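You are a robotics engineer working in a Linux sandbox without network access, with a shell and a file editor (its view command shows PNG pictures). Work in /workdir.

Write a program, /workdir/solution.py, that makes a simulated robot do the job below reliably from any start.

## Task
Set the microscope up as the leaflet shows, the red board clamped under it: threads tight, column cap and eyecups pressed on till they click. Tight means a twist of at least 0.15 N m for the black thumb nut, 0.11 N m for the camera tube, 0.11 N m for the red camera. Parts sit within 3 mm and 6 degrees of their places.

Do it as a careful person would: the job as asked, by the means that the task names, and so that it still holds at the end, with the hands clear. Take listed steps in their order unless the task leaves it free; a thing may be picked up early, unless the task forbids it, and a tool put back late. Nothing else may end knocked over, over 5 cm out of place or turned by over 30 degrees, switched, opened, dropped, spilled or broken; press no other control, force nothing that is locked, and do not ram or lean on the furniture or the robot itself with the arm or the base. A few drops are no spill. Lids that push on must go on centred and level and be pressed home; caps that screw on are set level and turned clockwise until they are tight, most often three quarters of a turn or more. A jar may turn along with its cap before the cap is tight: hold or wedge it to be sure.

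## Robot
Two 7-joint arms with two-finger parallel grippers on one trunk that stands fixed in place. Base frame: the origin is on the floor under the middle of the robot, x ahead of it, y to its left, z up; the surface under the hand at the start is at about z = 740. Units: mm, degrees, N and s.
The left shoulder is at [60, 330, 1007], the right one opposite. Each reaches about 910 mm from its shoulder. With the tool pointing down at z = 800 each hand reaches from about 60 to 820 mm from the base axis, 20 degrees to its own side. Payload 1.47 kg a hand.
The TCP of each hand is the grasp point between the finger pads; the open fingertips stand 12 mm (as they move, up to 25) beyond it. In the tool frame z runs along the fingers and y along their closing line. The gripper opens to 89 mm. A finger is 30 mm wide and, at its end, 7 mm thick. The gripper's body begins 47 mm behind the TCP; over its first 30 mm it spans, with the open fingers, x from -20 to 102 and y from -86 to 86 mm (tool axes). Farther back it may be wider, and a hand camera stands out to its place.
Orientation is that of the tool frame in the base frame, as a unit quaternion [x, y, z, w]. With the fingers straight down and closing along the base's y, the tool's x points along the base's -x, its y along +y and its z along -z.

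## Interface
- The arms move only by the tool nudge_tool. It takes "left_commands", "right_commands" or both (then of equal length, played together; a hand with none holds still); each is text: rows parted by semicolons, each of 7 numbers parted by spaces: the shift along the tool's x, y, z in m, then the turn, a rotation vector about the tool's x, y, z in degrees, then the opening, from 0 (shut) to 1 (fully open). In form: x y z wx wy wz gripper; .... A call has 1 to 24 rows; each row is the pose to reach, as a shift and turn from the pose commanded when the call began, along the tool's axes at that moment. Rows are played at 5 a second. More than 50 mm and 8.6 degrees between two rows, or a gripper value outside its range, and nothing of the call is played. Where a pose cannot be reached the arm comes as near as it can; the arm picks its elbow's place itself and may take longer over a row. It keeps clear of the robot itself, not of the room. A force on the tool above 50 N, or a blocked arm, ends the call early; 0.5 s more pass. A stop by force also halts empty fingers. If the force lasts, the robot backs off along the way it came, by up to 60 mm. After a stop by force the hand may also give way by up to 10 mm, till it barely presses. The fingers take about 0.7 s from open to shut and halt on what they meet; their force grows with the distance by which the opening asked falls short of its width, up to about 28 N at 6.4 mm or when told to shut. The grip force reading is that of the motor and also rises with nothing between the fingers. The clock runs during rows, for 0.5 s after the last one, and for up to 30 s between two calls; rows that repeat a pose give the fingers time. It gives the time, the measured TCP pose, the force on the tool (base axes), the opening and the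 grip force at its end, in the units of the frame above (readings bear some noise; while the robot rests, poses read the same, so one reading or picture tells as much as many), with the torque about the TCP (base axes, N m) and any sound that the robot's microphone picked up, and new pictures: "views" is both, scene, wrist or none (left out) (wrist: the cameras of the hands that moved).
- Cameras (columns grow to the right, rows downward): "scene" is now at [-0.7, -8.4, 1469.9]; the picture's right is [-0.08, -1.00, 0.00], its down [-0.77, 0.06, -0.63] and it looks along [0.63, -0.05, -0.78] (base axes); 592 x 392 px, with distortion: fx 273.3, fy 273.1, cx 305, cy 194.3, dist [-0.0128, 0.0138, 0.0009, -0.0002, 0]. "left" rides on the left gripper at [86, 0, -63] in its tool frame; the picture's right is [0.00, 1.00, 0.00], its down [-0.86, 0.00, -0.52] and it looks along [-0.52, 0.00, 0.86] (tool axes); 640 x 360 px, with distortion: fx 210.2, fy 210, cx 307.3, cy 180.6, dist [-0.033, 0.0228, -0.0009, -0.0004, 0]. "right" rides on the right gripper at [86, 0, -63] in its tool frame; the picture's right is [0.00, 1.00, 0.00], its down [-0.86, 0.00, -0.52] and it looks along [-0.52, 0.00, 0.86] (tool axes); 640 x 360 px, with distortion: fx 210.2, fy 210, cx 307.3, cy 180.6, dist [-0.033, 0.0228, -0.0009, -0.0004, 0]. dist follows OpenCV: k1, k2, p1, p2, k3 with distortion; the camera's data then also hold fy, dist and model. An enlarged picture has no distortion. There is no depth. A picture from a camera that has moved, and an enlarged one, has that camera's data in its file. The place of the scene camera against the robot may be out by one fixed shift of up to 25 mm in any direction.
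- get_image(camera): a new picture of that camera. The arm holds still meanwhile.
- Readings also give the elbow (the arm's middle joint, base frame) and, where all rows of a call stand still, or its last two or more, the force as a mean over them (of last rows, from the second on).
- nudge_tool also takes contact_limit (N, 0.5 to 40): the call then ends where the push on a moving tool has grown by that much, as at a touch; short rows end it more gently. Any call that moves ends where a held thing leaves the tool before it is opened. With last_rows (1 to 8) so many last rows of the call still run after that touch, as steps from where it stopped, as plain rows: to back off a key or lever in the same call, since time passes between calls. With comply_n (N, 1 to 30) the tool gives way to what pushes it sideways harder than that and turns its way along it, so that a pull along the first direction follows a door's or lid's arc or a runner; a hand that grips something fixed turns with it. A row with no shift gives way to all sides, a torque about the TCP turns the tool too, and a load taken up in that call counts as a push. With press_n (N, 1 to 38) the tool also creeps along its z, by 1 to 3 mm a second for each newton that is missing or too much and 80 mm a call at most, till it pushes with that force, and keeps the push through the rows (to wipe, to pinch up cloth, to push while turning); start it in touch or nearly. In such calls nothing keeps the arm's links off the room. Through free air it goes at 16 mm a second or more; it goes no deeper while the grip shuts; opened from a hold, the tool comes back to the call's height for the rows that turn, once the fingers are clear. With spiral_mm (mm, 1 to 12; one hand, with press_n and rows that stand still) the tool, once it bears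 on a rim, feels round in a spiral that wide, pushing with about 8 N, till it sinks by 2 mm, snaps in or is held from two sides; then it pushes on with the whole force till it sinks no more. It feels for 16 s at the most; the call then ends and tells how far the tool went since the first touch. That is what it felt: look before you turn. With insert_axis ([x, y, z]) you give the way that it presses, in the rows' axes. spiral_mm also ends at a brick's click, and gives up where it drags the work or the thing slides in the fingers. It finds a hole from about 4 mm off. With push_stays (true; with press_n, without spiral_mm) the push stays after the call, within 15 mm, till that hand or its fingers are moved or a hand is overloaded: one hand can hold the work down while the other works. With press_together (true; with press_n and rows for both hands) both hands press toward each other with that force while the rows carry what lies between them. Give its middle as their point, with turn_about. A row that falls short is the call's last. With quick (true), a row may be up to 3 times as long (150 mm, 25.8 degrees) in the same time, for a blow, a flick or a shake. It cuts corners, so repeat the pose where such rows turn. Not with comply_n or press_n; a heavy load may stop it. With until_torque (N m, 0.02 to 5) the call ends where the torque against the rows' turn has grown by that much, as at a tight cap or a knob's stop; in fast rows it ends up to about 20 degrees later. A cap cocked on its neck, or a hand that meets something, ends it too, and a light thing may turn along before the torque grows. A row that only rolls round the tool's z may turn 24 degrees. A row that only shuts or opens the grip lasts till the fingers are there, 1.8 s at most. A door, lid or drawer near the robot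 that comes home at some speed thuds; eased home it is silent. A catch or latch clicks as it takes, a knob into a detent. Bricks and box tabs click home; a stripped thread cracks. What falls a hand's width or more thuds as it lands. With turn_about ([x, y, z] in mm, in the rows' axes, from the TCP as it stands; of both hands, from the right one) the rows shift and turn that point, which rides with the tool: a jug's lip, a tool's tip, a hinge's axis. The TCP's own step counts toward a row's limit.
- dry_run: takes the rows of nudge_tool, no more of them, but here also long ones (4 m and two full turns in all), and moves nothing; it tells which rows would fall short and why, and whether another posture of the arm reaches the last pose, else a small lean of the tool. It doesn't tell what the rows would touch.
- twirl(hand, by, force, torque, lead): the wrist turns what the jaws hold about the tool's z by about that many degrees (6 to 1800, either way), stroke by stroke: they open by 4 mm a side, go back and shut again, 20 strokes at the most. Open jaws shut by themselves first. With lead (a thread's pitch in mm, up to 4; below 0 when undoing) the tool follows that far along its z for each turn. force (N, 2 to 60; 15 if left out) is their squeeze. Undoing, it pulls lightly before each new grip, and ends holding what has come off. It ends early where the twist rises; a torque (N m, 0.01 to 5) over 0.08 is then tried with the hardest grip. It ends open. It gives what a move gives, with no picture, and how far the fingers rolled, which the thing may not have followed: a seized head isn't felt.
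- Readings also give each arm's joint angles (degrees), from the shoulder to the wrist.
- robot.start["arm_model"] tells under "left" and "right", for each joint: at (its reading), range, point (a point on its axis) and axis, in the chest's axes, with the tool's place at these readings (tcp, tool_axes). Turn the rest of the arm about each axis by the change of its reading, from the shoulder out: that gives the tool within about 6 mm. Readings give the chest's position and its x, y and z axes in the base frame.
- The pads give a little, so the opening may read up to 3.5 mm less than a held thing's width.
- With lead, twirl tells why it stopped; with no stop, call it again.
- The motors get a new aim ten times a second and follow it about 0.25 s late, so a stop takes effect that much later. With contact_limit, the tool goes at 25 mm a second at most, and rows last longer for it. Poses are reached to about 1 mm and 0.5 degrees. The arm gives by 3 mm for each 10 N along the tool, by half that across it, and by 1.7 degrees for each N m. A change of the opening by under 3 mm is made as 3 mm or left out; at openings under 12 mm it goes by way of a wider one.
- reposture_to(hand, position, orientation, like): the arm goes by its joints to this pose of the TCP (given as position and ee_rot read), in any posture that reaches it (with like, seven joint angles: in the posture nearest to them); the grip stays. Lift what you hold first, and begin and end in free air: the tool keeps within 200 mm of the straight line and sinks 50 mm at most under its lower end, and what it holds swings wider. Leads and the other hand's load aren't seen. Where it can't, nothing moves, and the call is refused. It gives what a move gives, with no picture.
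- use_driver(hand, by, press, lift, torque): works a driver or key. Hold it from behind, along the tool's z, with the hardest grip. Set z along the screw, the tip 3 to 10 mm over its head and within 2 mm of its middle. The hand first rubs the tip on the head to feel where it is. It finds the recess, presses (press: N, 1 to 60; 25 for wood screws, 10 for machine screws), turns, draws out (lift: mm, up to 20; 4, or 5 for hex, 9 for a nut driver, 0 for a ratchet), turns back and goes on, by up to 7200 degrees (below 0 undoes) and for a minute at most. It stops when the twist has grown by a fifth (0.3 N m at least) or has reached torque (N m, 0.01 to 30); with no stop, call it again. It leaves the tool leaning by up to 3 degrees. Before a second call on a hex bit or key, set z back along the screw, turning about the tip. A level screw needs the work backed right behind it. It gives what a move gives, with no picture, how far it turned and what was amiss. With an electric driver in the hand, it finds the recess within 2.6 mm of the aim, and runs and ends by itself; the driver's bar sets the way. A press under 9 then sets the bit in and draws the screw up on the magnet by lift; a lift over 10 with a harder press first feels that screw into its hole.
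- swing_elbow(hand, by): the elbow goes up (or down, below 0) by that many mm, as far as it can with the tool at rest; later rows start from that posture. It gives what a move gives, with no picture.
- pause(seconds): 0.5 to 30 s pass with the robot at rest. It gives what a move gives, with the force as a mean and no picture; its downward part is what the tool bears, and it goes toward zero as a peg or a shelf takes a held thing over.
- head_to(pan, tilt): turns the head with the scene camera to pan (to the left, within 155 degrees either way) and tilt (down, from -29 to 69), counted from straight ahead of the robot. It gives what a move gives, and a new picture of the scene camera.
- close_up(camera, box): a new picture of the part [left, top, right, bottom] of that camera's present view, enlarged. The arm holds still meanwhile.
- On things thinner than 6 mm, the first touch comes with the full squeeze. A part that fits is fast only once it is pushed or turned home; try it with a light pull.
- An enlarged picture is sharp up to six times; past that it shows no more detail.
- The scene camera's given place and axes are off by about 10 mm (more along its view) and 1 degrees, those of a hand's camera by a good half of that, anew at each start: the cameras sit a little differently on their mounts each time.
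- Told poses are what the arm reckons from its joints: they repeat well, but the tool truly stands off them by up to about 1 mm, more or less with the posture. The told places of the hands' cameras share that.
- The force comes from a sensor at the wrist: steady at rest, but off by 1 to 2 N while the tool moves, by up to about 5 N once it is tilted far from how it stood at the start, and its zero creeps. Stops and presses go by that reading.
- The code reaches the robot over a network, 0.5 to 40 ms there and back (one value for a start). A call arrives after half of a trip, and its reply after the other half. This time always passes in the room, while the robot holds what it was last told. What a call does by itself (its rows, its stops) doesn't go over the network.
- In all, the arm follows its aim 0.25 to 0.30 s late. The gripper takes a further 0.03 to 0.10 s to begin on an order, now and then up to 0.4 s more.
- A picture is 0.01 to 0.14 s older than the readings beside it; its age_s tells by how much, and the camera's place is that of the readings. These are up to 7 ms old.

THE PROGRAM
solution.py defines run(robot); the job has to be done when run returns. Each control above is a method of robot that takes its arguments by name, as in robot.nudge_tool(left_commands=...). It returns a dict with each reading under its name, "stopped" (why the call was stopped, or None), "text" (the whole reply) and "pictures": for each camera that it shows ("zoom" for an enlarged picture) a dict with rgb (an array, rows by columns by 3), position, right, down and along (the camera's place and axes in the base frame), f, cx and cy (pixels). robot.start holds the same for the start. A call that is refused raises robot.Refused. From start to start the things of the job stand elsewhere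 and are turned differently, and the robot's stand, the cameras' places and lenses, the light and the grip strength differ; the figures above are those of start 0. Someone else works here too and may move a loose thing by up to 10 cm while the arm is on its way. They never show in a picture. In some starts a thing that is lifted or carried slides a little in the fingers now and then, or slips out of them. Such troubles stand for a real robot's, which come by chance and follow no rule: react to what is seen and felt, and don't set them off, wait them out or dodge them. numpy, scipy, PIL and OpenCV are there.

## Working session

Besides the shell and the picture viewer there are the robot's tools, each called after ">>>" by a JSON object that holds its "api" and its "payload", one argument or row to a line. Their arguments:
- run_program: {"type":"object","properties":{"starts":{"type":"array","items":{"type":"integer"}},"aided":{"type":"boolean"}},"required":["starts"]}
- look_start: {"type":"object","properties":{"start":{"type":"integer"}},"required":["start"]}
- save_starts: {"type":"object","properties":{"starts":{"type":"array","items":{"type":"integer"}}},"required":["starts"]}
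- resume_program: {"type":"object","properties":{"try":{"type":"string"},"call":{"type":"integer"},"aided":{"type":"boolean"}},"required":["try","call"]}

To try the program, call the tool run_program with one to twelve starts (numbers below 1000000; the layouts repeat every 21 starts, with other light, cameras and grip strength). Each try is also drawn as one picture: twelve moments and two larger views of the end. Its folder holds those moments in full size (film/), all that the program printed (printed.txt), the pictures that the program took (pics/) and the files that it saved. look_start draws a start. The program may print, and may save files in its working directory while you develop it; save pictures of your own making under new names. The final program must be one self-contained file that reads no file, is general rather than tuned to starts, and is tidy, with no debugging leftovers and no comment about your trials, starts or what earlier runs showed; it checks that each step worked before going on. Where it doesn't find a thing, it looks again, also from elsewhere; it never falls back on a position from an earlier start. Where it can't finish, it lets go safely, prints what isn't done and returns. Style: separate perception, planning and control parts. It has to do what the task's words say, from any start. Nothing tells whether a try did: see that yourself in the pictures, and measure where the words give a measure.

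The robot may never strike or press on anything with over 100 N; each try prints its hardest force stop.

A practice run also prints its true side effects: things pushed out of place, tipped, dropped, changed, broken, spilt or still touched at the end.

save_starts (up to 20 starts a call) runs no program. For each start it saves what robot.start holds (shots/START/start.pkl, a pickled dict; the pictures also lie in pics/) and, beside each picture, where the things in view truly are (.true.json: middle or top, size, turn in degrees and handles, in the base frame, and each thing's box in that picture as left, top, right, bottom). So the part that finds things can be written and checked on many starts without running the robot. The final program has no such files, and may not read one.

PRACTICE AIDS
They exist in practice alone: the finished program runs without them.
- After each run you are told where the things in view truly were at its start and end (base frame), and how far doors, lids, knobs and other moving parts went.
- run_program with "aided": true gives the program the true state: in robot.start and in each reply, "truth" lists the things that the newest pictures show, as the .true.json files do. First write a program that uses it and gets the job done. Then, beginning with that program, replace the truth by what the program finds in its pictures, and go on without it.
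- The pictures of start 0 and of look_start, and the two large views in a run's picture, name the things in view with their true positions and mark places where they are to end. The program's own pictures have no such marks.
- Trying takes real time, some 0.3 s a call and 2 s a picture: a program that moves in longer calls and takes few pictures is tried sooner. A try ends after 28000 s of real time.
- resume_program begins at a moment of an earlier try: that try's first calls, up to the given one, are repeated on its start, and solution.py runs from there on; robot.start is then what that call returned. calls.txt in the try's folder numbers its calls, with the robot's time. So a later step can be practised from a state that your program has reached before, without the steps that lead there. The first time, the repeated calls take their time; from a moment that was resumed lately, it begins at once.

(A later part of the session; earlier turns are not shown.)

```bash
cd /workdir; cat src/50_plan.py
```

```text
# =====================================================================================
# Planning: the leaflet's steps, and where each thing can be held
# =====================================================================================

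@dataclass(eq=False)
class Step:
    """A thing of this kind goes to a seat on an earlier one, guided over the last mm of its way down.

    It is let go the drop above its seat, or pressed by fingertips that far apart, or turned on a thread till tight.
    """
    name: str
    kind: str
    parent: str
    seat: np.ndarray
    guided: float
    drop: float = 0.0
    press: float = 0.0
    lead: float = 0.0
    twist: float = 0.0


def pair(kind, parent, seats, guided, **more):
    return [Step(f'{side} {kind}', kind, parent.format(side), seat, guided, **more)
            for side, seat in zip(('left', 'right'), seats)]


STEPS = [
    Step('holder', 'holder', 'base', shift(z=DECK), 5),
    Step('board', 'board', 'holder', shift(z=14), 2, drop=3.2),
    *pair('clamp', 'holder', [shift(0, STUD_Y * side, 15.8) for side in SIDES], 15.5, drop=4),
    *pair('nut', 'holder', [shift(0, STUD_Y * side, 23.8) for side in SIDES], 11, lead=1, twist=0.15),
    Step('sleeve', 'sleeve', 'base', shift(COLUMN_X, 0, 30), COLUMN_TOP - 30),
    Step('arm', 'arm', 'base', shift(COLUMN_X, 0, 140), COLUMN_TOP - 140),
    Step('cap', 'cap', 'base', shift(COLUMN_X, 0, COLUMN_TOP - 11), 11, press=14),
    Step('zoom', 'zoom', 'arm', shift(-COLUMN_X, 0, -18), 49),
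    Step('head', 'head', 'zoom', shift(z=88.5), 19),
    *pair('eyepiece', 'head', [mouth @ shift(z=-20) for mouth in MOUTHS], 20),
    *pair('eyecup', '{} eyepiece', [shift(z=42)] * 2, 6, press=25),
    Step('tube', 'tube', 'head', PORT, 7, lead=1.8, twist=0.11),
    Step('camera', 'camera', 'tube', shift(z=35), 7, lead=1.8, twist=0.11),
    *pair('lamp', 'base', [shift(0, SOCKET_Y * side, DECK) @ turn(Z, -90 * side) for side in SIDES], 16)]


def family(name):
    """The name of a step's thing, and those of all that it bears."""
    return [name, *(member for step in STEPS if step.parent == name for member in family(step.name))]


@dataclass
class Pinch:
    """Two opposite sides: the point between them, the line across, and how far past it the fingertips may go."""
    middle: tuple
    headings: tuple
    width: float
    depths: tuple
    cost: float = 0.0
    steepest: float = 180.0
    firm: bool = True
    slants: tuple = (0,)


def makeshift(middle, headings, width, depths):
    """A pinch that is good enough only to move a thing to a better place."""
    return Pinch(middle, headings, width, depths, 5, 60, False)


def by_ends(length, depths):
    return Pinch((0, 0, length / 2), (90,), length, depths, 5, 30, False, (90, -90))


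ALL_ROUND = tuple(range(0, 180, 30))
PINCHES = {
    'holder': [Pinch((0, 0, 9), (0,), 52, (6.5, 3.5)),
               *(makeshift((0, STUD_Y * side, 28), ALL_ROUND, 6, (8,)) for side in SIDES)],
    'board': [Pinch((0, 0, 1), (0,), 34, (3.2,), steepest=0), makeshift((0, 0, 1), (0,), 34, (3.2, 0.2)),
              makeshift((0, 0, 1), (90,), 62, (2.7, 0.2))],
    'clamp': [Pinch((0, 0, 6), (90,), 34, (4.5,), steepest=10), Pinch((0, 0, 6), (0,), 16, (4.5,), steepest=10),
              makeshift((0, 0, 6), (90,), 34, (4.5, 3)), makeshift((0, 0, 6), (0,), 16, (4.5, 3))],
    'nut': [Pinch((0, 0, 8.5), (0,), 24, (6, 4.8, 3.5)), makeshift((0, 0, 8.5), (0,), 24, (1.5,)), by_ends(13, (8, 5))],
    'sleeve': [Pinch((0, 0, 98), (0,), 38, (18, 12, 7)), Pinch((0, 0, 65), (0,), 38, (14, 8), 1),
               makeshift((0, 0, 100), (45,), 53, (14, 8))],
    'arm': [Pinch((-6, 0, 45), (90,), 52, (14, 9)), Pinch((0, 0, 46), (0,), 52, (12, 7)),
            makeshift((0, 0, 48), (45, 135), 73, (12,))],
    'cap': [Pinch((0, 0, 8.5), (0,), 34, (6.5, 5, 3.5)), makeshift((0, 0, 8.5), (45,), 48, (6, 3.5)),
            makeshift((0, 0, 8.5), (0,), 34, (0.5,)), by_ends(16, (10,))],
    'zoom': [Pinch((0, 0, 98), (0, 90), 46, (10, 7, 4)), Pinch((0, 0, 72), ALL_ROUND, 56.4, (14, 8), 0.5, 75),
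             makeshift((0, 0, 99), (45, 135), 65, (10, 6))],
    'head': [Pinch((12, 0, 42), (90,), 54, (16, 11, 7)), makeshift((17.4, 0, 65), ALL_ROUND, 20, (2,)),
             makeshift((9, 0, 50), (30, 150), 72, (8,))],
    'eyepiece': [Pinch((0, 0, 34), (0,), 30, (11, 8, 5)), by_ends(48, (9, 5))],
    'eyecup': [Pinch((0, 0, 11), (0,), 35, (8, 6, 4)), makeshift((0, 0, 11), (0,), 35, (2,)), by_ends(14, (10, 6))],
    'tube': [Pinch((0, 0, 21), (0,), 29, (14, 10, 6)), by_ends(41.5, (9, 5)),
             Pinch((0, 0, 19), (90,), 47, (9, 5), 9, 150, False, (40, -40))],
    'camera': [Pinch((0, 0, 28), (0,), 46, (15, 10)), makeshift((0, 0, 30), (45,), 62, (12,))],
    'lamp': [Pinch((0, 0, 30), (0, 90), 24, (11, 8, 5)), makeshift((0, 0, 30), (45, 135), 33.5, (10, 6)),
             makeshift((0, 0, 62), ALL_ROUND, 6.6, (12,)), makeshift((25, 0, 80), (90,), 18, (12, 8))]}
LEANS = (0, *(side * lean for lean in (8, 15, 22, 28, 35, 42, 50, 60, 75, 90, 105, 120, 135, 150) for side in SIDES), 180)


@dataclass(eq=False)
class Grasp:
    """The tool's frame in the frame of the thing that it holds."""
    tool: np.ndarray
    width: float
    cost: float
    firm: bool


@lru_cache(maxsize=None)
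def grasps_of(kind):
    grasps, flips = [], (0, 180)[:1 + kind.symmetry % 2]
    for pinch in PINCHES[kind.name]:
        for across, flip, slant in product(pinch.headings, flips, pinch.slants):
            closing = pose(pinch.middle) @ turn(Z, across - 90 + flip) @ turn(X, slant)
            for lean, aside, depth in product(LEANS, (0, -8, 8), pinch.depths):
                if abs(lean) <= pinch.steepest:
                    tool = closing @ turn(Y, 180 + lean) @ shift(-aside, 0, depth - fingertip(pinch.width))
                    cost = min(abs(lean) / 25, 3) + 0.12 * (pinch.depths[0] - depth) + abs(aside) * (0.04 if lean else 0.2)
                    grasps.append(Grasp(tool, pinch.width, pinch.cost + cost, pinch.firm))
    return grasps


# =====================================================================================
# Planning: the reach of the arms and the room that they need
# =====================================================================================

DOWN = turn(Y, 180)


def beads(start, end, radius):
    """Balls (rows of centre and radius) along a line."""
    count = int(np.linalg.norm(np.subtract(end, start)) / min(radius, 18)) + 2
    return np.c_[np.linspace(start, end, count), np.full(count, radius)]


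@lru_cache(maxsize=200)
def hand_balls(width, spacing=5):
    """Balls that cover the gripper, its camera and the wrist, in the tool's frame."""
    rims = Shape(finger_solids(width), spacing).edges
    rows = [rims[rims[:, 9] == 0][:, [0, 1, 2, 9]],
            beads((91, -3, -68), (91, 3, -68), 19), beads((88, 0, -80), (33, 0, -118), 12),
            beads((-42, -10, -96), (-42, 10, -96), 20), beads((0, 0, -140), (0, 0, -180), 40),
            beads((0, 0, -200), (0, 0, -245), 44)]
    rows += [beads((x, radius - 54, z), (x, 54 - radius, z), radius)
             for x, z, radius in ((12, -57, 11), (-12, -57, 11), (0, -56, 10), (0, -80, 26), (0, -112, 35))]
    knuckle = [np.interp(width, (0, 22, 44, 67, WIDEST), values) for values in ((45, 56, 65, 74, 81), (-42, -48, -55, -63, -71))]
    tip, half = fingertip(width), width / 2
    for side in SIDES:
        rows += [beads((x, side * (half + 9), tip - 45), (x, side * 20, -76), 7) for x in (-9, 9)]
        bends = [(0, side * y, z) for y, z in ((half + 10, tip - 36), (half + 26, tip - 61), knuckle, (45, -91))]
        rows += [beads(start, end, 9) for start, end in zip(bends, bends[1:])]
    return np.vstack(rows)


@lru_cache(maxsize=None)
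def outer_balls(width):
    """Those of the hand's balls that a flat surface can touch first."""
    balls = hand_balls(width)
    return balls[np.unique((balls[:, :3] @ Probe.SIGHTS.T + balls[:, 3:]).argmax(axis=0))]


def shape_balls(shape, frame):
    """Balls that cover a shape at a frame."""
    points = probe_of(shape, 200).points[:3].T
    return np.c_[carry(frame, points), np.full(len(points), shape.radius / 25)]


def spread_balls(frames, balls):
    """The balls, given in a frame, at each of the frames."""
    centres = balls[:, :3] @ frames[:, :3, :3].swapaxes(1, 2) + frames[:, None, :3, 3]
    return np.concatenate([centres, np.broadcast_to(balls[:, 3:], (*centres.shape[:2], 1))], axis=2)


def clearance(balls, bodies, enough):
    """For each set of balls, its least distance from the bodies, up to what is enough."""
    least = np.full(balls.shape[:2], float(enough))
    centres, radii = balls[..., :3], balls[..., 3]
    low, high = (centres - balls[..., 3:]).min(axis=(0, 1)), (centres + balls[..., 3:]).max(axis=(0, 1))
    for body in bodies:
        if np.linalg.norm(body.centre - body.centre.clip(low, high)) < body.shape.radius + enough:
            local = carry(inverse(body.frame), centres)
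            outside = np.maximum(body.shape.hull.min(axis=0) - local, local - body.shape.hull.max(axis=0))
            near = outside.max(axis=2) < radii + enough
            least[near] = np.minimum(least[near], body.shape.distance(local[near]) - radii[near])
    return least.min(axis=1)


def headroom(balls):
    return (balls[..., 2] - balls[..., 3]).min(axis=-1) - TABLE


def excess(values, easy, limit):
    """A cost that grows from 0 at the easy value to 1 at the limit, and is infinite beyond."""
    share = np.maximum((np.asarray(values) - easy) / (limit - easy), 0)
    return np.where(share > 1, np.inf, share ** 2)


class Limb:
    """What one arm can reach with its elbow up and out. A state is a tool's position, lean and unwound yaw."""

    UPPER, FORE, FORE_BEND, TOOL, OFFSET, SWIVEL = 297.7, 351.2, np.radians(12.7), 246.8, 76.0, np.radians(30)

    def __init__(self, name, shoulder):
        self.name, self.shoulder, self.side = name, np.array(shoulder, float), np.sign(shoulder[1])
        self.home = shift(300, 480 * self.side, 1060) @ turn(Z, 60 * self.side) @ DOWN

    def posture(self, frames):
        """The tool's root, the wrist, and the direction from there up the forearm."""
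        along = frames[..., :3, 2]
        wrist = root = frames[..., :3, 3] - self.TOOL * along
        for _ in range(3):
            span = np.linalg.norm(self.shoulder - wrist, axis=-1, keepdims=True)
            back = (self.shoulder - wrist) / span
            level = unit(np.cross(back, Z))
            out = np.cos(self.SWIVEL) * np.cross(level, back) + np.sin(self.SWIVEL) * self.side * level
            cosine = (self.FORE ** 2 + span ** 2 - self.UPPER ** 2) / (2 * self.FORE * span)
            rise = np.arccos(cosine.clip(-1, 1)) + self.FORE_BEND
            forearm = np.cos(rise) * back + np.sin(rise) * out
            wrist = root + self.OFFSET * unit(forearm - along * np.sum(forearm * along, axis=-1, keepdims=True))
        return root, wrist, forearm

    def roll(self, frames):
        """The tool's yaw, and how far it has rolled from the place near the end of the last joint's range."""
        yaw = np.degrees(np.arctan2(-frames[..., 1, 0] - frames[..., 0, 1], frames[..., 1, 1] - frames[..., 0, 0]))
        reach = frames[..., :3, 3] - self.TOOL * frames[..., :3, 2] - self.shoulder
        radial = np.degrees(np.arctan2(reach[..., 1], reach[..., 0]))
        roll = (self.side * (yaw - radial) + 45) % 360 - 45
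        return radial + self.side * roll, roll

    def strain(self, frames):
        """A cost for each frame of the tool; infinite where the arm can't take it."""
        _, wrist, forearm = self.posture(frames)
        span, roll = np.linalg.norm(wrist - self.shoulder, axis=-1), self.roll(frames)[1]
        lean = np.degrees(np.arccos(-frames[..., 2, 2].clip(-1, 1)))
        straight = -np.sum(forearm * frames[..., :3, 2], axis=-1)
        return (3 * excess(span, 590, 640) + excess(-span, -330, -250) + 2 * excess(-roll, -5, 35)
                + 2 * excess(roll, 250, 300) + excess(straight, 0.9, 1.01) + 2 * excess(-straight, 0.5, 0.9)
                + 5 * excess(lean, 0, 90) + 12 * excess(lean, 48, 85)
                + excess(-self.side * wrist[..., 1], 0, 200))

    def balls(self, frames, held):
        """The balls of the hand, the wrist and the forearm at each frame, with more margin far from the TCP."""
        root, wrist, forearm = self.posture(frames)
        held = np.c_[held[:, :3], held[:, 3] + np.interp(np.linalg.norm(held[:, :3], axis=1), (55, 115), (0, 4))]
        limb = [((root + wrist) / 2, 55)] + [(wrist + up * forearm, 68 + up / 14) for up in range(0, 281, 70)]
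        limb = np.stack([np.c_[centres, np.full(len(frames), radius)] for centres, radius in limb], axis=1)
        return np.concatenate([spread_balls(frames, held), limb], axis=1)

    def state(self, frame):
        along = frame[:3, 2]
        return np.r_[frame[:3, 3], unit(np.cross(-Z, along))[:2] * angle_between(-Z, along), self.roll(frame)[0]]

    @staticmethod
    def frames(states):
        lean = Rotation.from_rotvec(states[:, 3:] * (1, 1, 0), degrees=True)
        frames = np.tile(pose(), (len(states), 1, 1))
        frames[:, :3, :3] = (lean * Rotation.from_rotvec(states[:, 3:] * Z, degrees=True)).as_matrix()
        frames[:, :3, 3] = states[:, :3]
        return frames @ DOWN

    def between(self, first, second, stride, swing):
        """Frames from one state to another, at most the stride (mm) and the swing (degrees) apart."""
        change = second - first
        count = int(max(np.linalg.norm(change[:3]) / stride, (np.linalg.norm(change[3:5]) + abs(change[5])) / swing))
        return self.frames(np.linspace(first, second, count + 2))


def cheapest_path(costs, revise):
    """The cheapest nodes from node 0 to node 1, where revise tells what a link with a hopeful cost really costs."""
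    while True:
        best, before = np.r_[0, np.full(len(costs) - 1, np.inf)], np.zeros(len(costs), int)
        changed = np.array([0])
        while len(changed):
            offers = best[changed, None] + costs[changed]
            better = np.flatnonzero(offers.min(axis=0) < np.minimum(best, best[1]))
            before[better], best[better] = changed[offers.argmin(axis=0)[better]], offers.min(axis=0)[better]
            changed = better
        if np.isinf(best[1]):
            return None
        path = [1]
        while path[0]:
            path.insert(0, before[path[0]])
        for link in reversed(list(zip(path, path[1:]))):
            cost = revise(*sorted(link))
            if cost > costs[link] + 1e-6:
                costs[link] = costs[link[::-1]] = cost
                break
        else:
            return path


def find_way(limb, start, end, held, bodies):
    """States from start to end that keep the arm and what it holds clear of the bodies, and high over the table."""
    ends = [limb.state(start), limb.state(end)]
    states = list(ends)
    for state, pull, rise in product(ends, (0, 0.3, 0.6, 1), (0, 50, 110, 190)):
< truncated lines 299-409 >
...ind
    toppled = angle_between(thing.frame[:3, 2], Z) > 60
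    rests = [rest for rest in kind.rests if rest[2, 2] > 0.99 or toppled and abs(rest[2, 2]) < 0.25][:3]
    spots = np.array(list(product(range(440, 761, 25), range(-500, 501, 25), [TABLE])), float)
    stations = []
    for rest in rests:
        upright = rest[2, 2] > 0.99
        for yaw in range(0, 360 // kind.symmetry if upright else 360, 30):
            frames = np.array([pose(spot) @ turn(Z, yaw) @ rest for spot in spots[:1]]).repeat(len(spots), axis=0)
            frames[:, :3, 3] += spots - spots[0]
            balls = spread_balls(frames, shape_balls(kind.shape, pose())[::3])
            room = np.minimum(clearance(balls, bodies, 70), inside(outline, balls).min(axis=1) + 5)
            worth = 3 * excess(-room, -70, -14) + np.abs(spots[:, 1]) / 600 + np.abs(spots[:, 0] - 500) / 400
            for _ in range(8 if upright else 3):
                best = worth.argmin()
                if np.isfinite(worth[best]):
                    stations.append(replace(lying_station(Thing(kind, frames[best])), cost=2.5 + worth[best] / 2))
                worth[np.linalg.norm(spots - spots[best], axis=1) < 110] = np.inf
    return stations


@lru_cache(maxsize=None)
def suits(kind, grasp, opening):
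    """Whether the open hand gets to the grasp, and shuts, without meeting the thing elsewhere."""
    way = np.array([grasp.tool @ shift(z=-back) for back in range(0, 61, 6)])
    thing = [Body(kind.shape, pose())]
    return (clearance(spread_balls(way, hand_balls(opening)), thing, 5).min() > 2
            and clearance(spread_balls(way[:1], hand_balls(grasp.width)), thing, 5).min() > -1.2)


class RouteSearch:
    """Finds the legs by which the hands bring a thing from the first station to the second, by way of others."""

    def __init__(self, thing, stations, holds, bodies):
        self.thing, self.kind, self.stations, self.holds, self.bodies = thing, thing.kind, stations, holds, bodies
        self.hopes, self.visits = [self.screen(station) for station in stations], {}
        self.costs = np.array([hopes.min(axis=1) for hopes in self.hopes])

    def screen(self, station):
        """The hopeful cost of each hold at each of the station's frames, by reach and by height over the table."""
        hopes = np.full((len(self.holds), len(station.frames)), np.inf)
        for limb, width in {(limb, grasp.width) for limb, grasp in self.holds}:
            rows = [row for row, hold in enumerate(self.holds) if hold[0] is limb and hold[1].width == width]
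            frames = np.tile(station.frames, (len(rows), 1, 1))
            tools = frames @ np.repeat([self.holds[row][1].tool for row in rows], len(station.frames), axis=0)
            costs = np.repeat([self.holds[row][1].cost / 2 + station.cost + 0.01 for row in rows], len(station.frames))
            clear = np.repeat([self.holds[row][1].firm or not station.step for row in rows], len(station.frames))
            clear &= tools[:, 2, 2] < -0.1
            clear[clear] = headroom(spread_balls(tools[clear], outer_balls(width))) > 1.2
            ways = np.concatenate(station.sweeps(frames[clear], tools[clear], 2))
            costs[clear] += limb.strain(ways).max(axis=0, initial=0)
            costs[clear] += np.where(np.ptp(limb.roll(ways)[1], axis=0) > 180, np.inf, 0)
            hopes[rows] = np.where(clear, costs, np.inf).reshape(len(rows), -1)
        return hopes

    def visit(self, station, limb, grasp, frame):
        """The visit with the opening that suits best, and what its closeness to other things costs."""
        tool = frame @ grasp.tool
        empty, laden = station.sweeps(frame, tool, 13)
        best, bodies = (np.inf, None), [*self.bodies, *station.crowd]
        for rank, slack in enumerate(station.gaps):
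            span = 2 * np.linalg.norm(self.kind.shape.hull[:, :2], axis=1).max() if station.stroke else grasp.width
            opening = round(min(span + 2 * slack, WIDEST), 1)
            least = np.inf if suits(self.kind, grasp, opening) else 0
            for frames, width in ((laden[:1], grasp.width), (empty, opening), (laden, grasp.width)):
                if least > 0.7:
                    balls = limb.balls(frames, hand_balls(width))
                    least = min(least, clearance(balls, bodies, 12).min(), 12 * (headroom(balls).min() > 1))
            cost = rank + 4 * excess(-least, -12, -0.7) ** 2
            if cost < best[0]:
                best = (cost, Visit(station, frame, tool, opening))
            if cost < 1:
                break
        return best

    def confirm(self, place, hold):
        """Replaces the hopeful cost of a hold at a station by the true one; gives the visit if that is no worse."""
        station, hopes, hope = self.stations[place], self.hopes[place][hold], self.costs[place, hold]
        while np.isfinite(hopes.min()) and (place, hold, hopes.argmin()) not in self.visits:
            spin = hopes.argmin()
            cost, self.visits[place, hold, spin] = self.visit(station, *self.holds[hold], station.frames[spin])
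            hopes[spin] += cost
        self.costs[place, hold] = hopes.min()
        return self.visits.get((place, hold, hopes.argmin())) if hopes.min() <= hope < np.inf else None

    def cheapest(self, fewest):
        """The cost of the route that seems cheapest, and its legs as rows of place, hold and next place."""
        best, routes, found = np.r_[0, np.full(len(self.stations) - 1, np.inf)], [[]] * len(self.stations), (np.inf, [])
        for count in range(1, 5):
            places = np.flatnonzero(best < found[0])
            if not len(places):
                break
            offers = best[places, None] + self.costs[places]
            arrivals = offers.min(axis=0) + self.costs
            holds, best = arrivals.argmin(axis=1), arrivals.min(axis=1)
            origins = places[offers[:, holds].argmin(axis=0)]
            routes = [routes[origin] + [(origin, hold, end)] for end, (origin, hold) in enumerate(zip(origins, holds))]
            if count >= fewest and best[1] < found[0]:
                found = (best[1], routes[1])
            best[:2] = np.inf
        return found

    def routes(self, fewest):
        """The costs and first legs of routes, the cheapest first; each shuns the first leg of the one before."""
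        while (found := self.cheapest(fewest))[1]:
            cost, links = found
            calls = sorted((place, hold) for origin, hold, end in links for place in (origin, end))
            if all(self.confirm(place, hold) for place, hold in calls):
                origin, hold, end = links[0]
                yield cost, Leg(self.thing, *self.holds[hold], self.confirm(origin, hold), self.confirm(end, hold))
                for place in (origin, end):
                    hopes = self.hopes[place][hold]
                    hopes[hopes.argmin()] += 2
                    self.costs[place, hold] = hopes.min()


# =====================================================================================
# Planning: what to do next
# =====================================================================================

SURVEY_LANES = {'left': (510, 300, 90), 'right': (-560, -340, -120)}
SURVEY_PATTERNS = ((0, 0, 0), (-40, 70, -22), (30, -40, 14))


class Planner:
    EASY = 10

    def __init__(self, limbs, scene):
        self.limbs, self.scene = limbs, scene

    def survey_frames(self, limb, pattern):
        """The tool's frames for pictures of its half of the table, moved outward where the microscope stands."""
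        ahead, aside, yaw = SURVEY_PATTERNS[pattern % len(SURVEY_PATTERNS)] * np.array([1, limb.side, limb.side])
        lanes = SURVEY_LANES[limb.name]
        for x, y, pitch in [(516, y, 0) for y in lanes] + [(685, y, 11) for y in lanes[::-1]]:
            attitude = turn(Z, yaw) @ turn(Y, -pitch) @ DOWN
            frames = np.array([shift(x + ahead, y + aside + limb.side * out, 1050) @ attitude
                               for out in (*range(0, 201, 25), -50, -100)])
            room = clearance(limb.balls(frames, hand_balls(WIDEST, 12)), self.scene.things, 40)
            yield from frames[np.isfinite(limb.strain(frames)) & (room > 30)][:1]

    def open_steps(self):
        return [step for step in STEPS if step.name not in self.scene.placed]

    def things_for(self, step):
        """The things that may serve for a step, the one on its own side first."""
        things = self.scene.loose(KINDS[step.kind])
        return sorted(things, key=lambda thing: thing.centre[1], reverse=not step.name.startswith('right'))

    def goal_of(self, step):
        seats, crowd = {name: thing.frame for name, thing in self.scene.placed.items()}, []
        for earlier in self.open_steps():
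            seats[earlier.name] = seats[earlier.parent] @ earlier.seat
            if earlier is step:
                return seat_station(step, seats[step.name], tuple(crowd))
            crowd.append(Body(KINDS[earlier.kind].shape, seats[earlier.name]))

    def passable(self, leg, bodies):
        """Whether there are ways to the thing, on with it, and home again."""
        limb, shape, empty = leg.limb, leg.thing.shape, hand_balls(WIDEST, 12)
        laden = np.vstack([hand_balls(leg.grasp.width, 12), shape_balls(shape, inverse(leg.grasp.tool))])
        return (find_way(limb, limb.home, leg.pick.hover, empty, [*bodies, leg.thing])
                and find_way(limb, leg.pick.lifted, leg.put.lifted, laden, bodies)
                and find_way(limb, leg.put.hover, limb.home, hand_balls(leg.put.opening, 12),
                             [*bodies, Body(shape, leg.put.frame)]))

    def route(self, thing, stations, bodies, fewest=1):
        """The cost and the first leg of the best route of a thing from where it lies to the first station."""
        source, goal = lying_station(thing), stations[0]
        if np.linalg.norm(thing.frame[:3, 3] - goal.frames[0][:3, 3]) < 15:
            source = replace(source, way_out=goal.way_out, standoff=100)
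        holds = [(limb, grasp) for limb in self.limbs for grasp in grasps_of(thing.kind)]
        routes = islice(RouteSearch(thing, [source, *stations], holds, bodies).routes(fewest), 8)
        return next((route for route in routes if self.passable(route[1], bodies)), (np.inf, None))

    def first_leg(self, thing, step, bodies):
        """How to move the thing next: to its seat or, if that is hard or not yet due, to a better place."""
        goal, due = self.goal_of(step), step is self.open_steps()[0]
        routes = [self.route(thing, [goal], bodies) if due else (np.inf, None)]
        if routes[0][0] > self.EASY:
            spares = spare_stations(thing, [*self.scene.things, *goal.crowd], self.scene.outline)
            routes.append(self.route(thing, [goal, *(replace(spare, crowd=goal.crowd) for spare in spares)], bodies, 2))
        return min(routes, key=lambda route: route[0])[1]

    def next_leg(self, step):
        """The next leg toward a step: of a thing of its kind or, where that is hemmed in, of a neighbour."""
        things = self.things_for(step)
        for thing in things:
            if leg := self.first_leg(thing, step, self.scene.others(thing)):
                return leg
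        for thing in things:
            later = [(other, later) for later in self.open_steps()[1:] for other in self.things_for(later)[:1]]
            for other, its_step in sorted(later, key=lambda item: item[0].distance([thing.centre])[0])[:3]:
                if self.first_leg(thing, step, self.scene.others(thing, other)):
                    return self.first_leg(other, its_step, self.scene.others(other))

    def is_urgent(self, step):
        """Whether the thing for a later step should be moved now, as the microscope will be in the way by then."""
        steps, goal = self.open_steps(), self.goal_of(step)
        gone = [thing for earlier in steps[:steps.index(step)] for thing in self.things_for(earlier)[:1]]
        for thing in self.things_for(step)[:1]:
            bodies = self.scene.others(thing, *gone)
            cost = self.route(thing, [goal], [*bodies, *goal.crowd])[0]
            return cost > self.EASY and (np.isinf(cost) or cost > self.route(thing, [goal], bodies)[0] + 1)
        return False

    def early_leg(self, step):
        for thing in self.things_for(step)[:1]:
            return self.first_leg(thing, step, self.scene.others(thing))

    def viewpoint(self, thing, limbs, shunned=None):
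        """An arm, and a free frame of its tool from which the thing is in open view, and not as from the shunned eye."""
        frames = np.array([pose(thing.centre) @ turn(Z, yaw) @ turn(Y, 180 - lean) @ shift(z=-thing.shape.radius - 85)
                           for yaw in range(0, 360, 20) for lean in range(-30, 61, 15)])
        eyes, others, offers = (frames @ HAND_CAMERA)[:, :3, 3], self.scene.others(thing), []
        points = carry(thing.frame, probe_of(thing.shape, 50).points[:3].T)
        for limb in limbs:
            room = clearance(limb.balls(frames, hand_balls(WIDEST, 12)), self.scene.things, 30)
            costs = limb.strain(frames) + 2 * excess(-room, -30, -10)
            if shunned is not None:
                costs += 6 * unit(eyes - thing.centre) @ unit(shunned - thing.centre)
            for index in np.argsort(costs)[:min(12, np.isfinite(costs).sum())]:
                hidden = np.any([other.hides(points, eyes[index]) for other in others], axis=0).mean()
                offers.append((costs[index] + 8 * hidden, limb, frames[index]))
        return min(offers, key=lambda offer: offer[0], default=(np.inf, None, None))[1:]

    def rechecked(self, leg, visit):
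        """The visit anew for the leg's grasp and the visit's frame, if it is still in reach and free."""
        station = replace(visit.station, frames=[visit.frame])
        search = RouteSearch(leg.thing, [station], [(leg.limb, leg.grasp)], self.scene.others(leg.thing))
        return search.confirm(0, 0) or search.confirm(0, 0)

    def pressing_frame(self, limb, thing, opening, near):
        """The tool's frame that sets the lowest edges of its fingertips on the middle of the thing's top."""
        top = thing.frame @ shift(z=thing.shape.hull[:, 2].max() + 3.9)
        poses = list(product(range(0, 360, 15), range(-40, 41, 10)))
        frames = np.array([top @ turn(Z, spin) @ turn(Y, 180 + lean) @ shift(12 * np.sign(lean), 0, 3.9 - fingertip(opening))
                           for spin, lean in poses])
        ways = np.array([pose(thing.frame[:3, 2] * height) @ frames for height in (-4, 12, 30)])
        costs = limb.strain(ways).max(axis=0) + np.abs(poses)[:, 1] / 8 + np.abs(limb.roll(frames)[1] - limb.roll(near)[1]) / 200
        for way in ways:
            room = clearance(limb.balls(way, hand_balls(opening)), self.scene.others(thing), 12)
            costs += 2 * excess(-room, -12, -0.7) ** 2
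        return frames[costs.argmin()] if np.isfinite(costs.min()) else None
```

```bash
cd /workdir; sed -n 296,412p src/50_plan.py
```

```text
    ends = [limb.state(start), limb.state(end)]
    states = list(ends)
    for state, pull, rise in product(ends, (0, 0.3, 0.6, 1), (0, 50, 110, 190)):
        front = np.array([450, 200 * limb.side, max(state[2], 930)])
        states.append(np.r_[state[:3] + pull * (front - state[:3]) + rise * Z, state[3:]])
        if pull == 1 or rise == 110:
            states.append(states[-1] * (1, 1, 1, 0, 0, 1))
    plain, chance = len(states), np.random.default_rng(0)
    states = np.r_[states, np.repeat(states, 5, axis=0) + chance.normal(size=(5 * plain, 6)) * (70, 90, 40, 12, 12, 30)]
    change = states[:, None] - states
    lengths = np.linalg.norm(change[..., :3], axis=2) + np.linalg.norm(change[..., 3:], axis=2) + 40
    at_ends = limb.balls(np.array([start, end]), held)
    room, lowest = clearance(at_ends, bodies, 20), min(25, headroom(at_ends).min() - 2)
    if room[1] < -3:
        return None

    def crowding(frames):
        balls = limb.balls(frames, held)
        away = np.linalg.norm(frames[:, None, :3, 3] - [start[:3, 3], end[:3, 3]], axis=2)
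        least = np.minimum(10, (room - 2 + 0.08 * away).min(axis=1))
        return excess(-clearance(balls, bodies, 40), -40, -least), excess(-headroom(balls), -135, -lowest)

    @lru_cache(maxsize=None)
    def revise(first, second):
        frames = limb.between(states[first], states[second], 20, 10)
        strain, roll = limb.strain(frames)[1:-1], limb.roll(frames)[1]
        if np.isinf(strain).any() or np.abs(np.diff(roll)).max() > 90:
            return np.inf
        near, low = crowding(frames)
        sideways = np.linalg.norm(change[first, second] * (1, 1, 0, 1, 1, 1)) + 1
        return lengths[first, second] * (1 + 8 * near.mean()) + 8 * sideways * low.mean() + 2 * strain.sum()

    for count in (plain, len(states)):
        frames = limb.frames(states[:count])
        free = np.isfinite(limb.strain(frames) + sum(crowding(frames))) | (np.arange(count) < 2)
        costs = np.where(free & free[:, None], lengths[:count, :count], np.inf)
        if path := cheapest_path(costs * (1 if count == plain else 3), revise):
            return list(states[path])


# =====================================================================================
# Planning: which hand takes a thing how, and where it is put down on the way
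# =====================================================================================

STROKE = 90


@dataclass(eq=False)
class Station:
    """A place of a thing: its like frames, its way out, and how far and how wide open the empty hand comes.

    A seat has its step, and a crowd of bodies that have yet to be set up before its turn comes.
    """
    frames: list
    way_out: np.ndarray
    standoff: float = 140.0
    gaps: tuple = (7.0, 3.5)
    cost: float = 0.0
    step: Step = None
    crowd: tuple = ()

    @property
    def stroke(self):
        return STROKE if self.step and self.step.twist else 0

    def sweeps(self, frames, tools, count):
        """The tool's frames along the empty hand's way, and along the way that it goes with the thing."""
        shares = np.linspace(0, 1, count) ** 2
        strokes = [frames @ turn(Z, -self.stroke * share) @ np.linalg.inv(frames) @ tools
                   for share in np.linspace(1, 0, count, endpoint=False) if self.stroke]
        return (np.array([tools @ shift(z=-self.standoff * share) for share in shares] + strokes),
                np.array([pose(self.way_out * share) @ tools for share in shares[::max(1, count // 6)]]
                         + [pose(self.way_out) @ tools]))


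@dataclass
class Visit:
    """A hand's call at a station."""
    station: Station
    frame: np.ndarray
    tool: np.ndarray
    opening: float

    @property
    def hover(self):
        return self.tool @ shift(z=-self.station.standoff)

    @property
    def lifted(self):
        return moved(self.tool, self.station.way_out)


@dataclass
class Leg:
    thing: Thing
    limb: Limb
    grasp: Grasp
    pick: Visit
    put: Visit


def lying_station(thing):
    return Station([thing.frame @ spin for spin in thing.kind.turns], 40 * Z)


def seat_station(step, seat, crowd):
    spins = Kind('thread', None, Kind.ROUND).turns if step.twist else KINDS[step.kind].turns
    return Station([seat @ shift(z=step.drop) @ spin for spin in spins], seat[:3, 2] * (step.guided + 25),
                   standoff=60, gaps=(3.5,), step=step, crowd=crowd)


def spare_stations(thing, bodies, outline):
    """Free places on the table at which the thing can be put down to be taken anew."""
    kind = thing.kind
    toppled = angle_between(thing.frame[:3, 2], Z) > 60
    rests = [rest for rest in kind.rests if rest[2, 2] > 0.99 or toppled and abs(rest[2, 2]) < 0.25][:3]
    spots = np.array(list(product(range(440, 761, 25), range(-500, 501, 25), [TABLE])), float)
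```

```bash
cd /workdir; for s in 0 1 2 3 4 5 8 9; do echo "--- $s"; grep -E "^== |TROUBLE| check | screw " runs/018_start$s/log.txt | awk '/^==/{printf "\n%s %s:", $2, $3; next} /TROUBLE/{printf " !"; next} / check /{sub(/ at .*/,""); sub(/.*seen/,""); printf " %s", $0} / screw /{printf " [%s strokes]", $5}' | cut -c1-200; echo; done 2>&1 | head -190
```

```text
--- 0

holder call:  (-0.3 0.9 0.1 0.2 0.2 0.3)
board call:  (1.0 -0.6 2.2 -0.8 -2.2 -2.1)
left clamp:  (0.2 -0.4 0.6 -0.7 -1.5 -0.7)
right clamp:  (0.0 0.2 0.8 -0.4 -0.9 1.6)
left nut: [0 strokes]  (0.8 -1.1 0.5 0.6 0.4 0.0)
right nut: ! [24 strokes]  (1.2 -1.3 -0.4 -0.6 -0.7 0.0)
sleeve call: !  (-3.7 -1.8 -2.1 -0.1 -0.1 1.1)  (-1.6 -1.9 -0.9 -0.0 1.2 0.8)
arm call:  (0.8 0.2 -0.6 0.0 -0.3 0.0)
cap call:  (-0.6 -1.5 0.1 0.2 0.3 -0.3)
zoom call: ! !  (0.4 1.0 -1.0 0.3 -0.5 -0.1)
head call:  (-2.6 0.1 -1.2 -0.2 1.1 0.4)
left eyepiece:  (-0.6 -0.3 -1.4 -0.0 1.0 -0.0)
right eyepiece:  (-0.4 -0.1 -0.0 -0.4 0.5 -0.0)
left eyecup: ! ! !  (-1.6 1.7 -1.0 0.0 -1.8 -0.0)  (0.3 -0.2 -1.2 -0.1 -0.7 0.0)
right eyecup: ! !  (1.3 0.8 -0.2 0.5 0.6 0.0)
tube call: [10 strokes]  (-1.4 -0.7 -1.1 0.4 -1.2 -0.0)
camera call: [0 strokes] !  (-0.0 -0.3 -0.0 -0.1 -0.5 10.2) ! ! ! ! ! ! ! ! ! !

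--- 1

holder call:  (1.6 0.5 0.2 0.3 0.2 0.0)
board call:  (0.1 -0.6 0.7 -0.1 0.2 -0.7)
left clamp:  (-1.1 -1.4 0.3 0.0 0.5 0.7)
right clamp:  (0.9 -1.1 0.4 -0.1 -0.9 1.3)
left nut: [24 strokes]  (1.2 -0.7 0.1 -0.8 1.8 -0.0)
right nut: [24 strokes]  (1.5 -0.6 -0.4 -0.4 -0.0 0.0)
sleeve call:  (2.1 2.3 -0.2 0.3 -1.2 -0.4)
arm call:  (0.0 1.4 -0.0 -0.3 0.2 -0.4)
cap call:  (1.0 0.9 -1.2 -0.1 -0.0 0.1)
zoom call:  (-1.1 -0.9 -0.4 0.0 0.4 0.0)
head call: !  (-2.0 -0.8 -1.0 0.1 -1.8 1.1) !  (-3.1 -0.3 -1.2 0.6 0.6 0.2) !  (-3.3 -1.1 -2.5 -0.1 0.5 1.0) !  (-4.0 -1.9 -2.4 0.1 1.0 0.6) !  (-3.1 -1.8 -2.7 -0.9 -0.4 1.3) !  (-1.4 -1.2 -1.3 0.5 -0

--- 2

holder call:  (-0.4 -0.1 -0.6 -0.2 0.3 -0.0)
board call:  (0.2 -0.1 0.9 0.2 -0.1 0.2)
left clamp:  (-0.7 -0.4 0.7 0.1 1.0 0.8)
right clamp:  (-0.6 0.1 0.5 -0.2 1.0 -0.1)
left nut: [24 strokes]  (0.9 -0.6 0.2 -1.6 0.5 -0.0)
right nut: [24 strokes]  (0.2 -0.5 -0.3 -0.1 -0.8 0.0)
sleeve call:  (-1.1 1.5 -0.1 0.5 2.5 -0.4)
arm call:  (0.7 -0.5 -0.6 0.2 0.1 -0.2)
cap call:  (1.7 -0.3 -0.5 0.2 -0.6 -0.2)
zoom call:  (-0.4 -0.8 -0.6 -0.3 -0.2 -0.1)
head call: !  (-1.8 -0.7 0.4 -0.2 -1.8 -0.3)  (-3.0 -0.2 -0.6 0.1 0.8 -0.3)
left eyepiece:  (0.0 -0.1 0.1 -0.1 -0.2 0.0)
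right eyepiece:  (-1.3 -1.1 0.1 -1.0 1.8 -0.0)
left eyecup: !  (4.3 -0.9 -1.3 0.3 1.4 0.0) !  (6.1 2.0 -4.8 -0.3 6.7 -0.0) !  (4.9 8.8 -2.1 0.2 1.1 0.0) ! ! !

--- 3

holder call:  (-0.0 0.1 -0.3 0.0 0.1 -0.0)
board call:  (0.8 1.3 0.7 -0.1 -0.1 0.0)
left clamp:  (0.4 0.2 0.1 -0.5 -0.7 0.8)
right clamp:  (-0.5 0.2 0.7 -0.4 1.7 0.4)
left nut: [24 strokes]  (0.7 2.1 0.2 -0.3 0.4 -0.0)
right nut: [24 strokes]  (0.2 0.5 0.3 -0.5 -0.1 0.0)
sleeve call:  (2.7 -0.4 -0.0 -0.3 -1.8 -0.2)
arm call:  (-1.9 -0.0 -0.2 -0.5 -0.7 0.1)
cap call: !  (-3.0 0.4 0.7 1.0 1.2 1.3) ! ! !  (-0.8 -0.4 -0.1 0.1 0.2 0.9)
zoom call:  (-2.3 1.2 1.1 1.1 1.4 0.3)
head call:  (-1.4 -0.2 -0.8 -0.4 -0.7 0.1)
left eyepiece:  (-0.3 -0.3 0.3 -0.4 0.5 -0.0)
right eyepiece:  (-0.6 0.1 0.6 -0.1 1.3 -0.0)
left eyecup: ! !  (-2.2 1.3 -0.1 0.3 -1.4 -0.0)  (0.7 -1.6 -0.2 1.4 -0.4 -0.0)
right eyecup: ! ! ! !  (1.4 1.6 -0.4 1.6 -1.5 -0.0)
tube call: ! ! ! ! ! !

--- 4

holder call:  (0.5 0.7 -0.3 -0.2 -0.1 -0.1)
board call:  (0.5 -0.4 0.8 -0.0 0.0 -0.1)
left clamp:  (0.9 -0.3 0.5 0.0 -0.2 0.1)
right clamp:  (0.7 0.3 0.4 -0.1 -0.2 -0.6)
left nut: [24 strokes]  (0.1 0.1 -0.2 -0.4 0.3 -0.0)
right nut: [24 strokes]  (1.7 -0.4 -0.2 1.4 0.3 0.0)
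sleeve call:  (-1.0 0.1 -0.7 -0.1 -0.1 1.4)
arm call:  (-0.7 -1.5 -0.9 -1.2 -0.5 -0.4)
cap call:  (-0.1 1.3 -0.7 -0.0 0.3 -0.6)
zoom call:  (-0.5 3.4 -0.0 3.0 0.7 -0.7)
head call:  (-2.4 -0.4 -0.6 -0.3 0.3 0.2)
left eyepiece:  (-0.9 -0.8 -0.4 -0.3 0.6 -0.0)
right eyepiece:  (-0.8 -0.4 -0.3 0.3 0.4 0.0)
left eyecup: !  (-2.5 1.9 -0.2 0.6 -1.2 -0.0) !  (-6.7 2.0 3.8 9.2 0.8 0.1) !  (-9.0 4.0 -4.2 3.1 -0.3 -0.0) ! !  (4.0 -2.7 -0.4 1.8 4.4 0.1) !

--- 5

holder call:  (0.4 -1.0 -0.7 0.0 -0.0 0.2)
board call:  (0.9 -0.8 0.3 0.8 -1.9 -1.9)
left clamp:  (-0.6 -0.7 0.4 0.2 1.1 1.3)
right clamp:  (-1.0 0.6 0.4 0.1 1.1 0.6)
left nut: [24 strokes]  (0.2 -0.0 0.2 0.5 -0.4 -0.0)
right nut: [3 strokes]  (0.0 -1.6 0.5 0.4 0.2 0.0)
sleeve call:  (-2.2 0.5 -0.4 0.4 0.9 -0.2)
arm call:  (-0.2 0.9 0.4 0.4 -0.5 0.2)
cap call:  (-1.4 -0.8 -0.6 0.1 2.4 -0.2)
zoom call:  (-0.6 0.0 0.3 -0.2 0.4 -0.5)
head call: !  (-2.1 0.2 -1.0 0.4 -1.1 0.0)  (-2.8 0.8 -0.3 -0.2 0.5 -0.3)
left eyepiece:  (-0.7 -0.5 -0.2 -0.3 0.5 -0.0)
right eyepiece:  (-0.6 -0.9 0.4 0.1 0.5 0.0)
left eyecup:  (-0.1 0.7 -0.0 -0.1 0.1 -0.0)
right eyecup:  (-0.6 0.3 -0.6 0.7 0.6 0.0)
tube call: ! ! ! ! ! !

--- 8

holder call:  (0.3 0.7 -0.7 0.1 0.0 -0.1)
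board call: ! ! ! ! ! !

--- 9

holder call:  (0.3 0.4 0.8 0.0 0.3 -0.2)
board call:  (-0.0 0.5 1.7 -0.3 -0.2 -0.0)
left clamp:  (0.1 -0.3 0.5 -0.3 1.1 0.3)
right clamp:  (0.3 -0.2 0.4 -0.6 -1.7 0.3)
left nut: [25 strokes]  (-0.4 -0.7 0.2 1.1 0.1 0.0)
right nut: [24 strokes]  (1.3 -0.2 -0.1 1.1 0.4 0.0)
sleeve call: !  (2.3 2.4 -0.3 0.1 0.0 0.2) !  (2.1 2.6 -1.5 -0.0 -0.6 0.2) !  (0.5 3.1 -0.9 0.1 1.8 0.4) ! !  (1.2 2.3 -0.7 0.0 0.1 1.4) !  (3.2 3.2 -1.0 0.1 -1.3 -2.1)
```

```bash
cd /workdir; ls runs/018_start9; ls runs/018_start9/film | head -30; cat dev/tr.py
```

```text
calls.txt
film
film.png
log.txt
pics
printed.txt
rec.pkl
solution.py
00_0s.png
01_38s.png
02_118s.png
03_193s.png
04_279s.png
05_385s.png
06_537s.png
07_740s.png
08_1013s.png
09_1186s.png
10_1384s.png
11_1553s.png
import json,glob
def truth(s):
    out={}
    for f in glob.glob('/workdir/shots/%d/pics/*.true.json'%s):
        for t in json.load(open(f))['things']: out[t['name'],tuple(t['centre'])]=t
    return list(out.values())
if __name__=='__main__':
    from collections import Counter
    print([len(truth(s)) for s in range(20)]); print(Counter(t['name'] for s in range(20) for t in truth(s)))
    for s in range(20): print(s,[(t['name'][-6:],t['tilt'],t['centre'][2]) for t in truth(s) if t['tilt']>0])
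```

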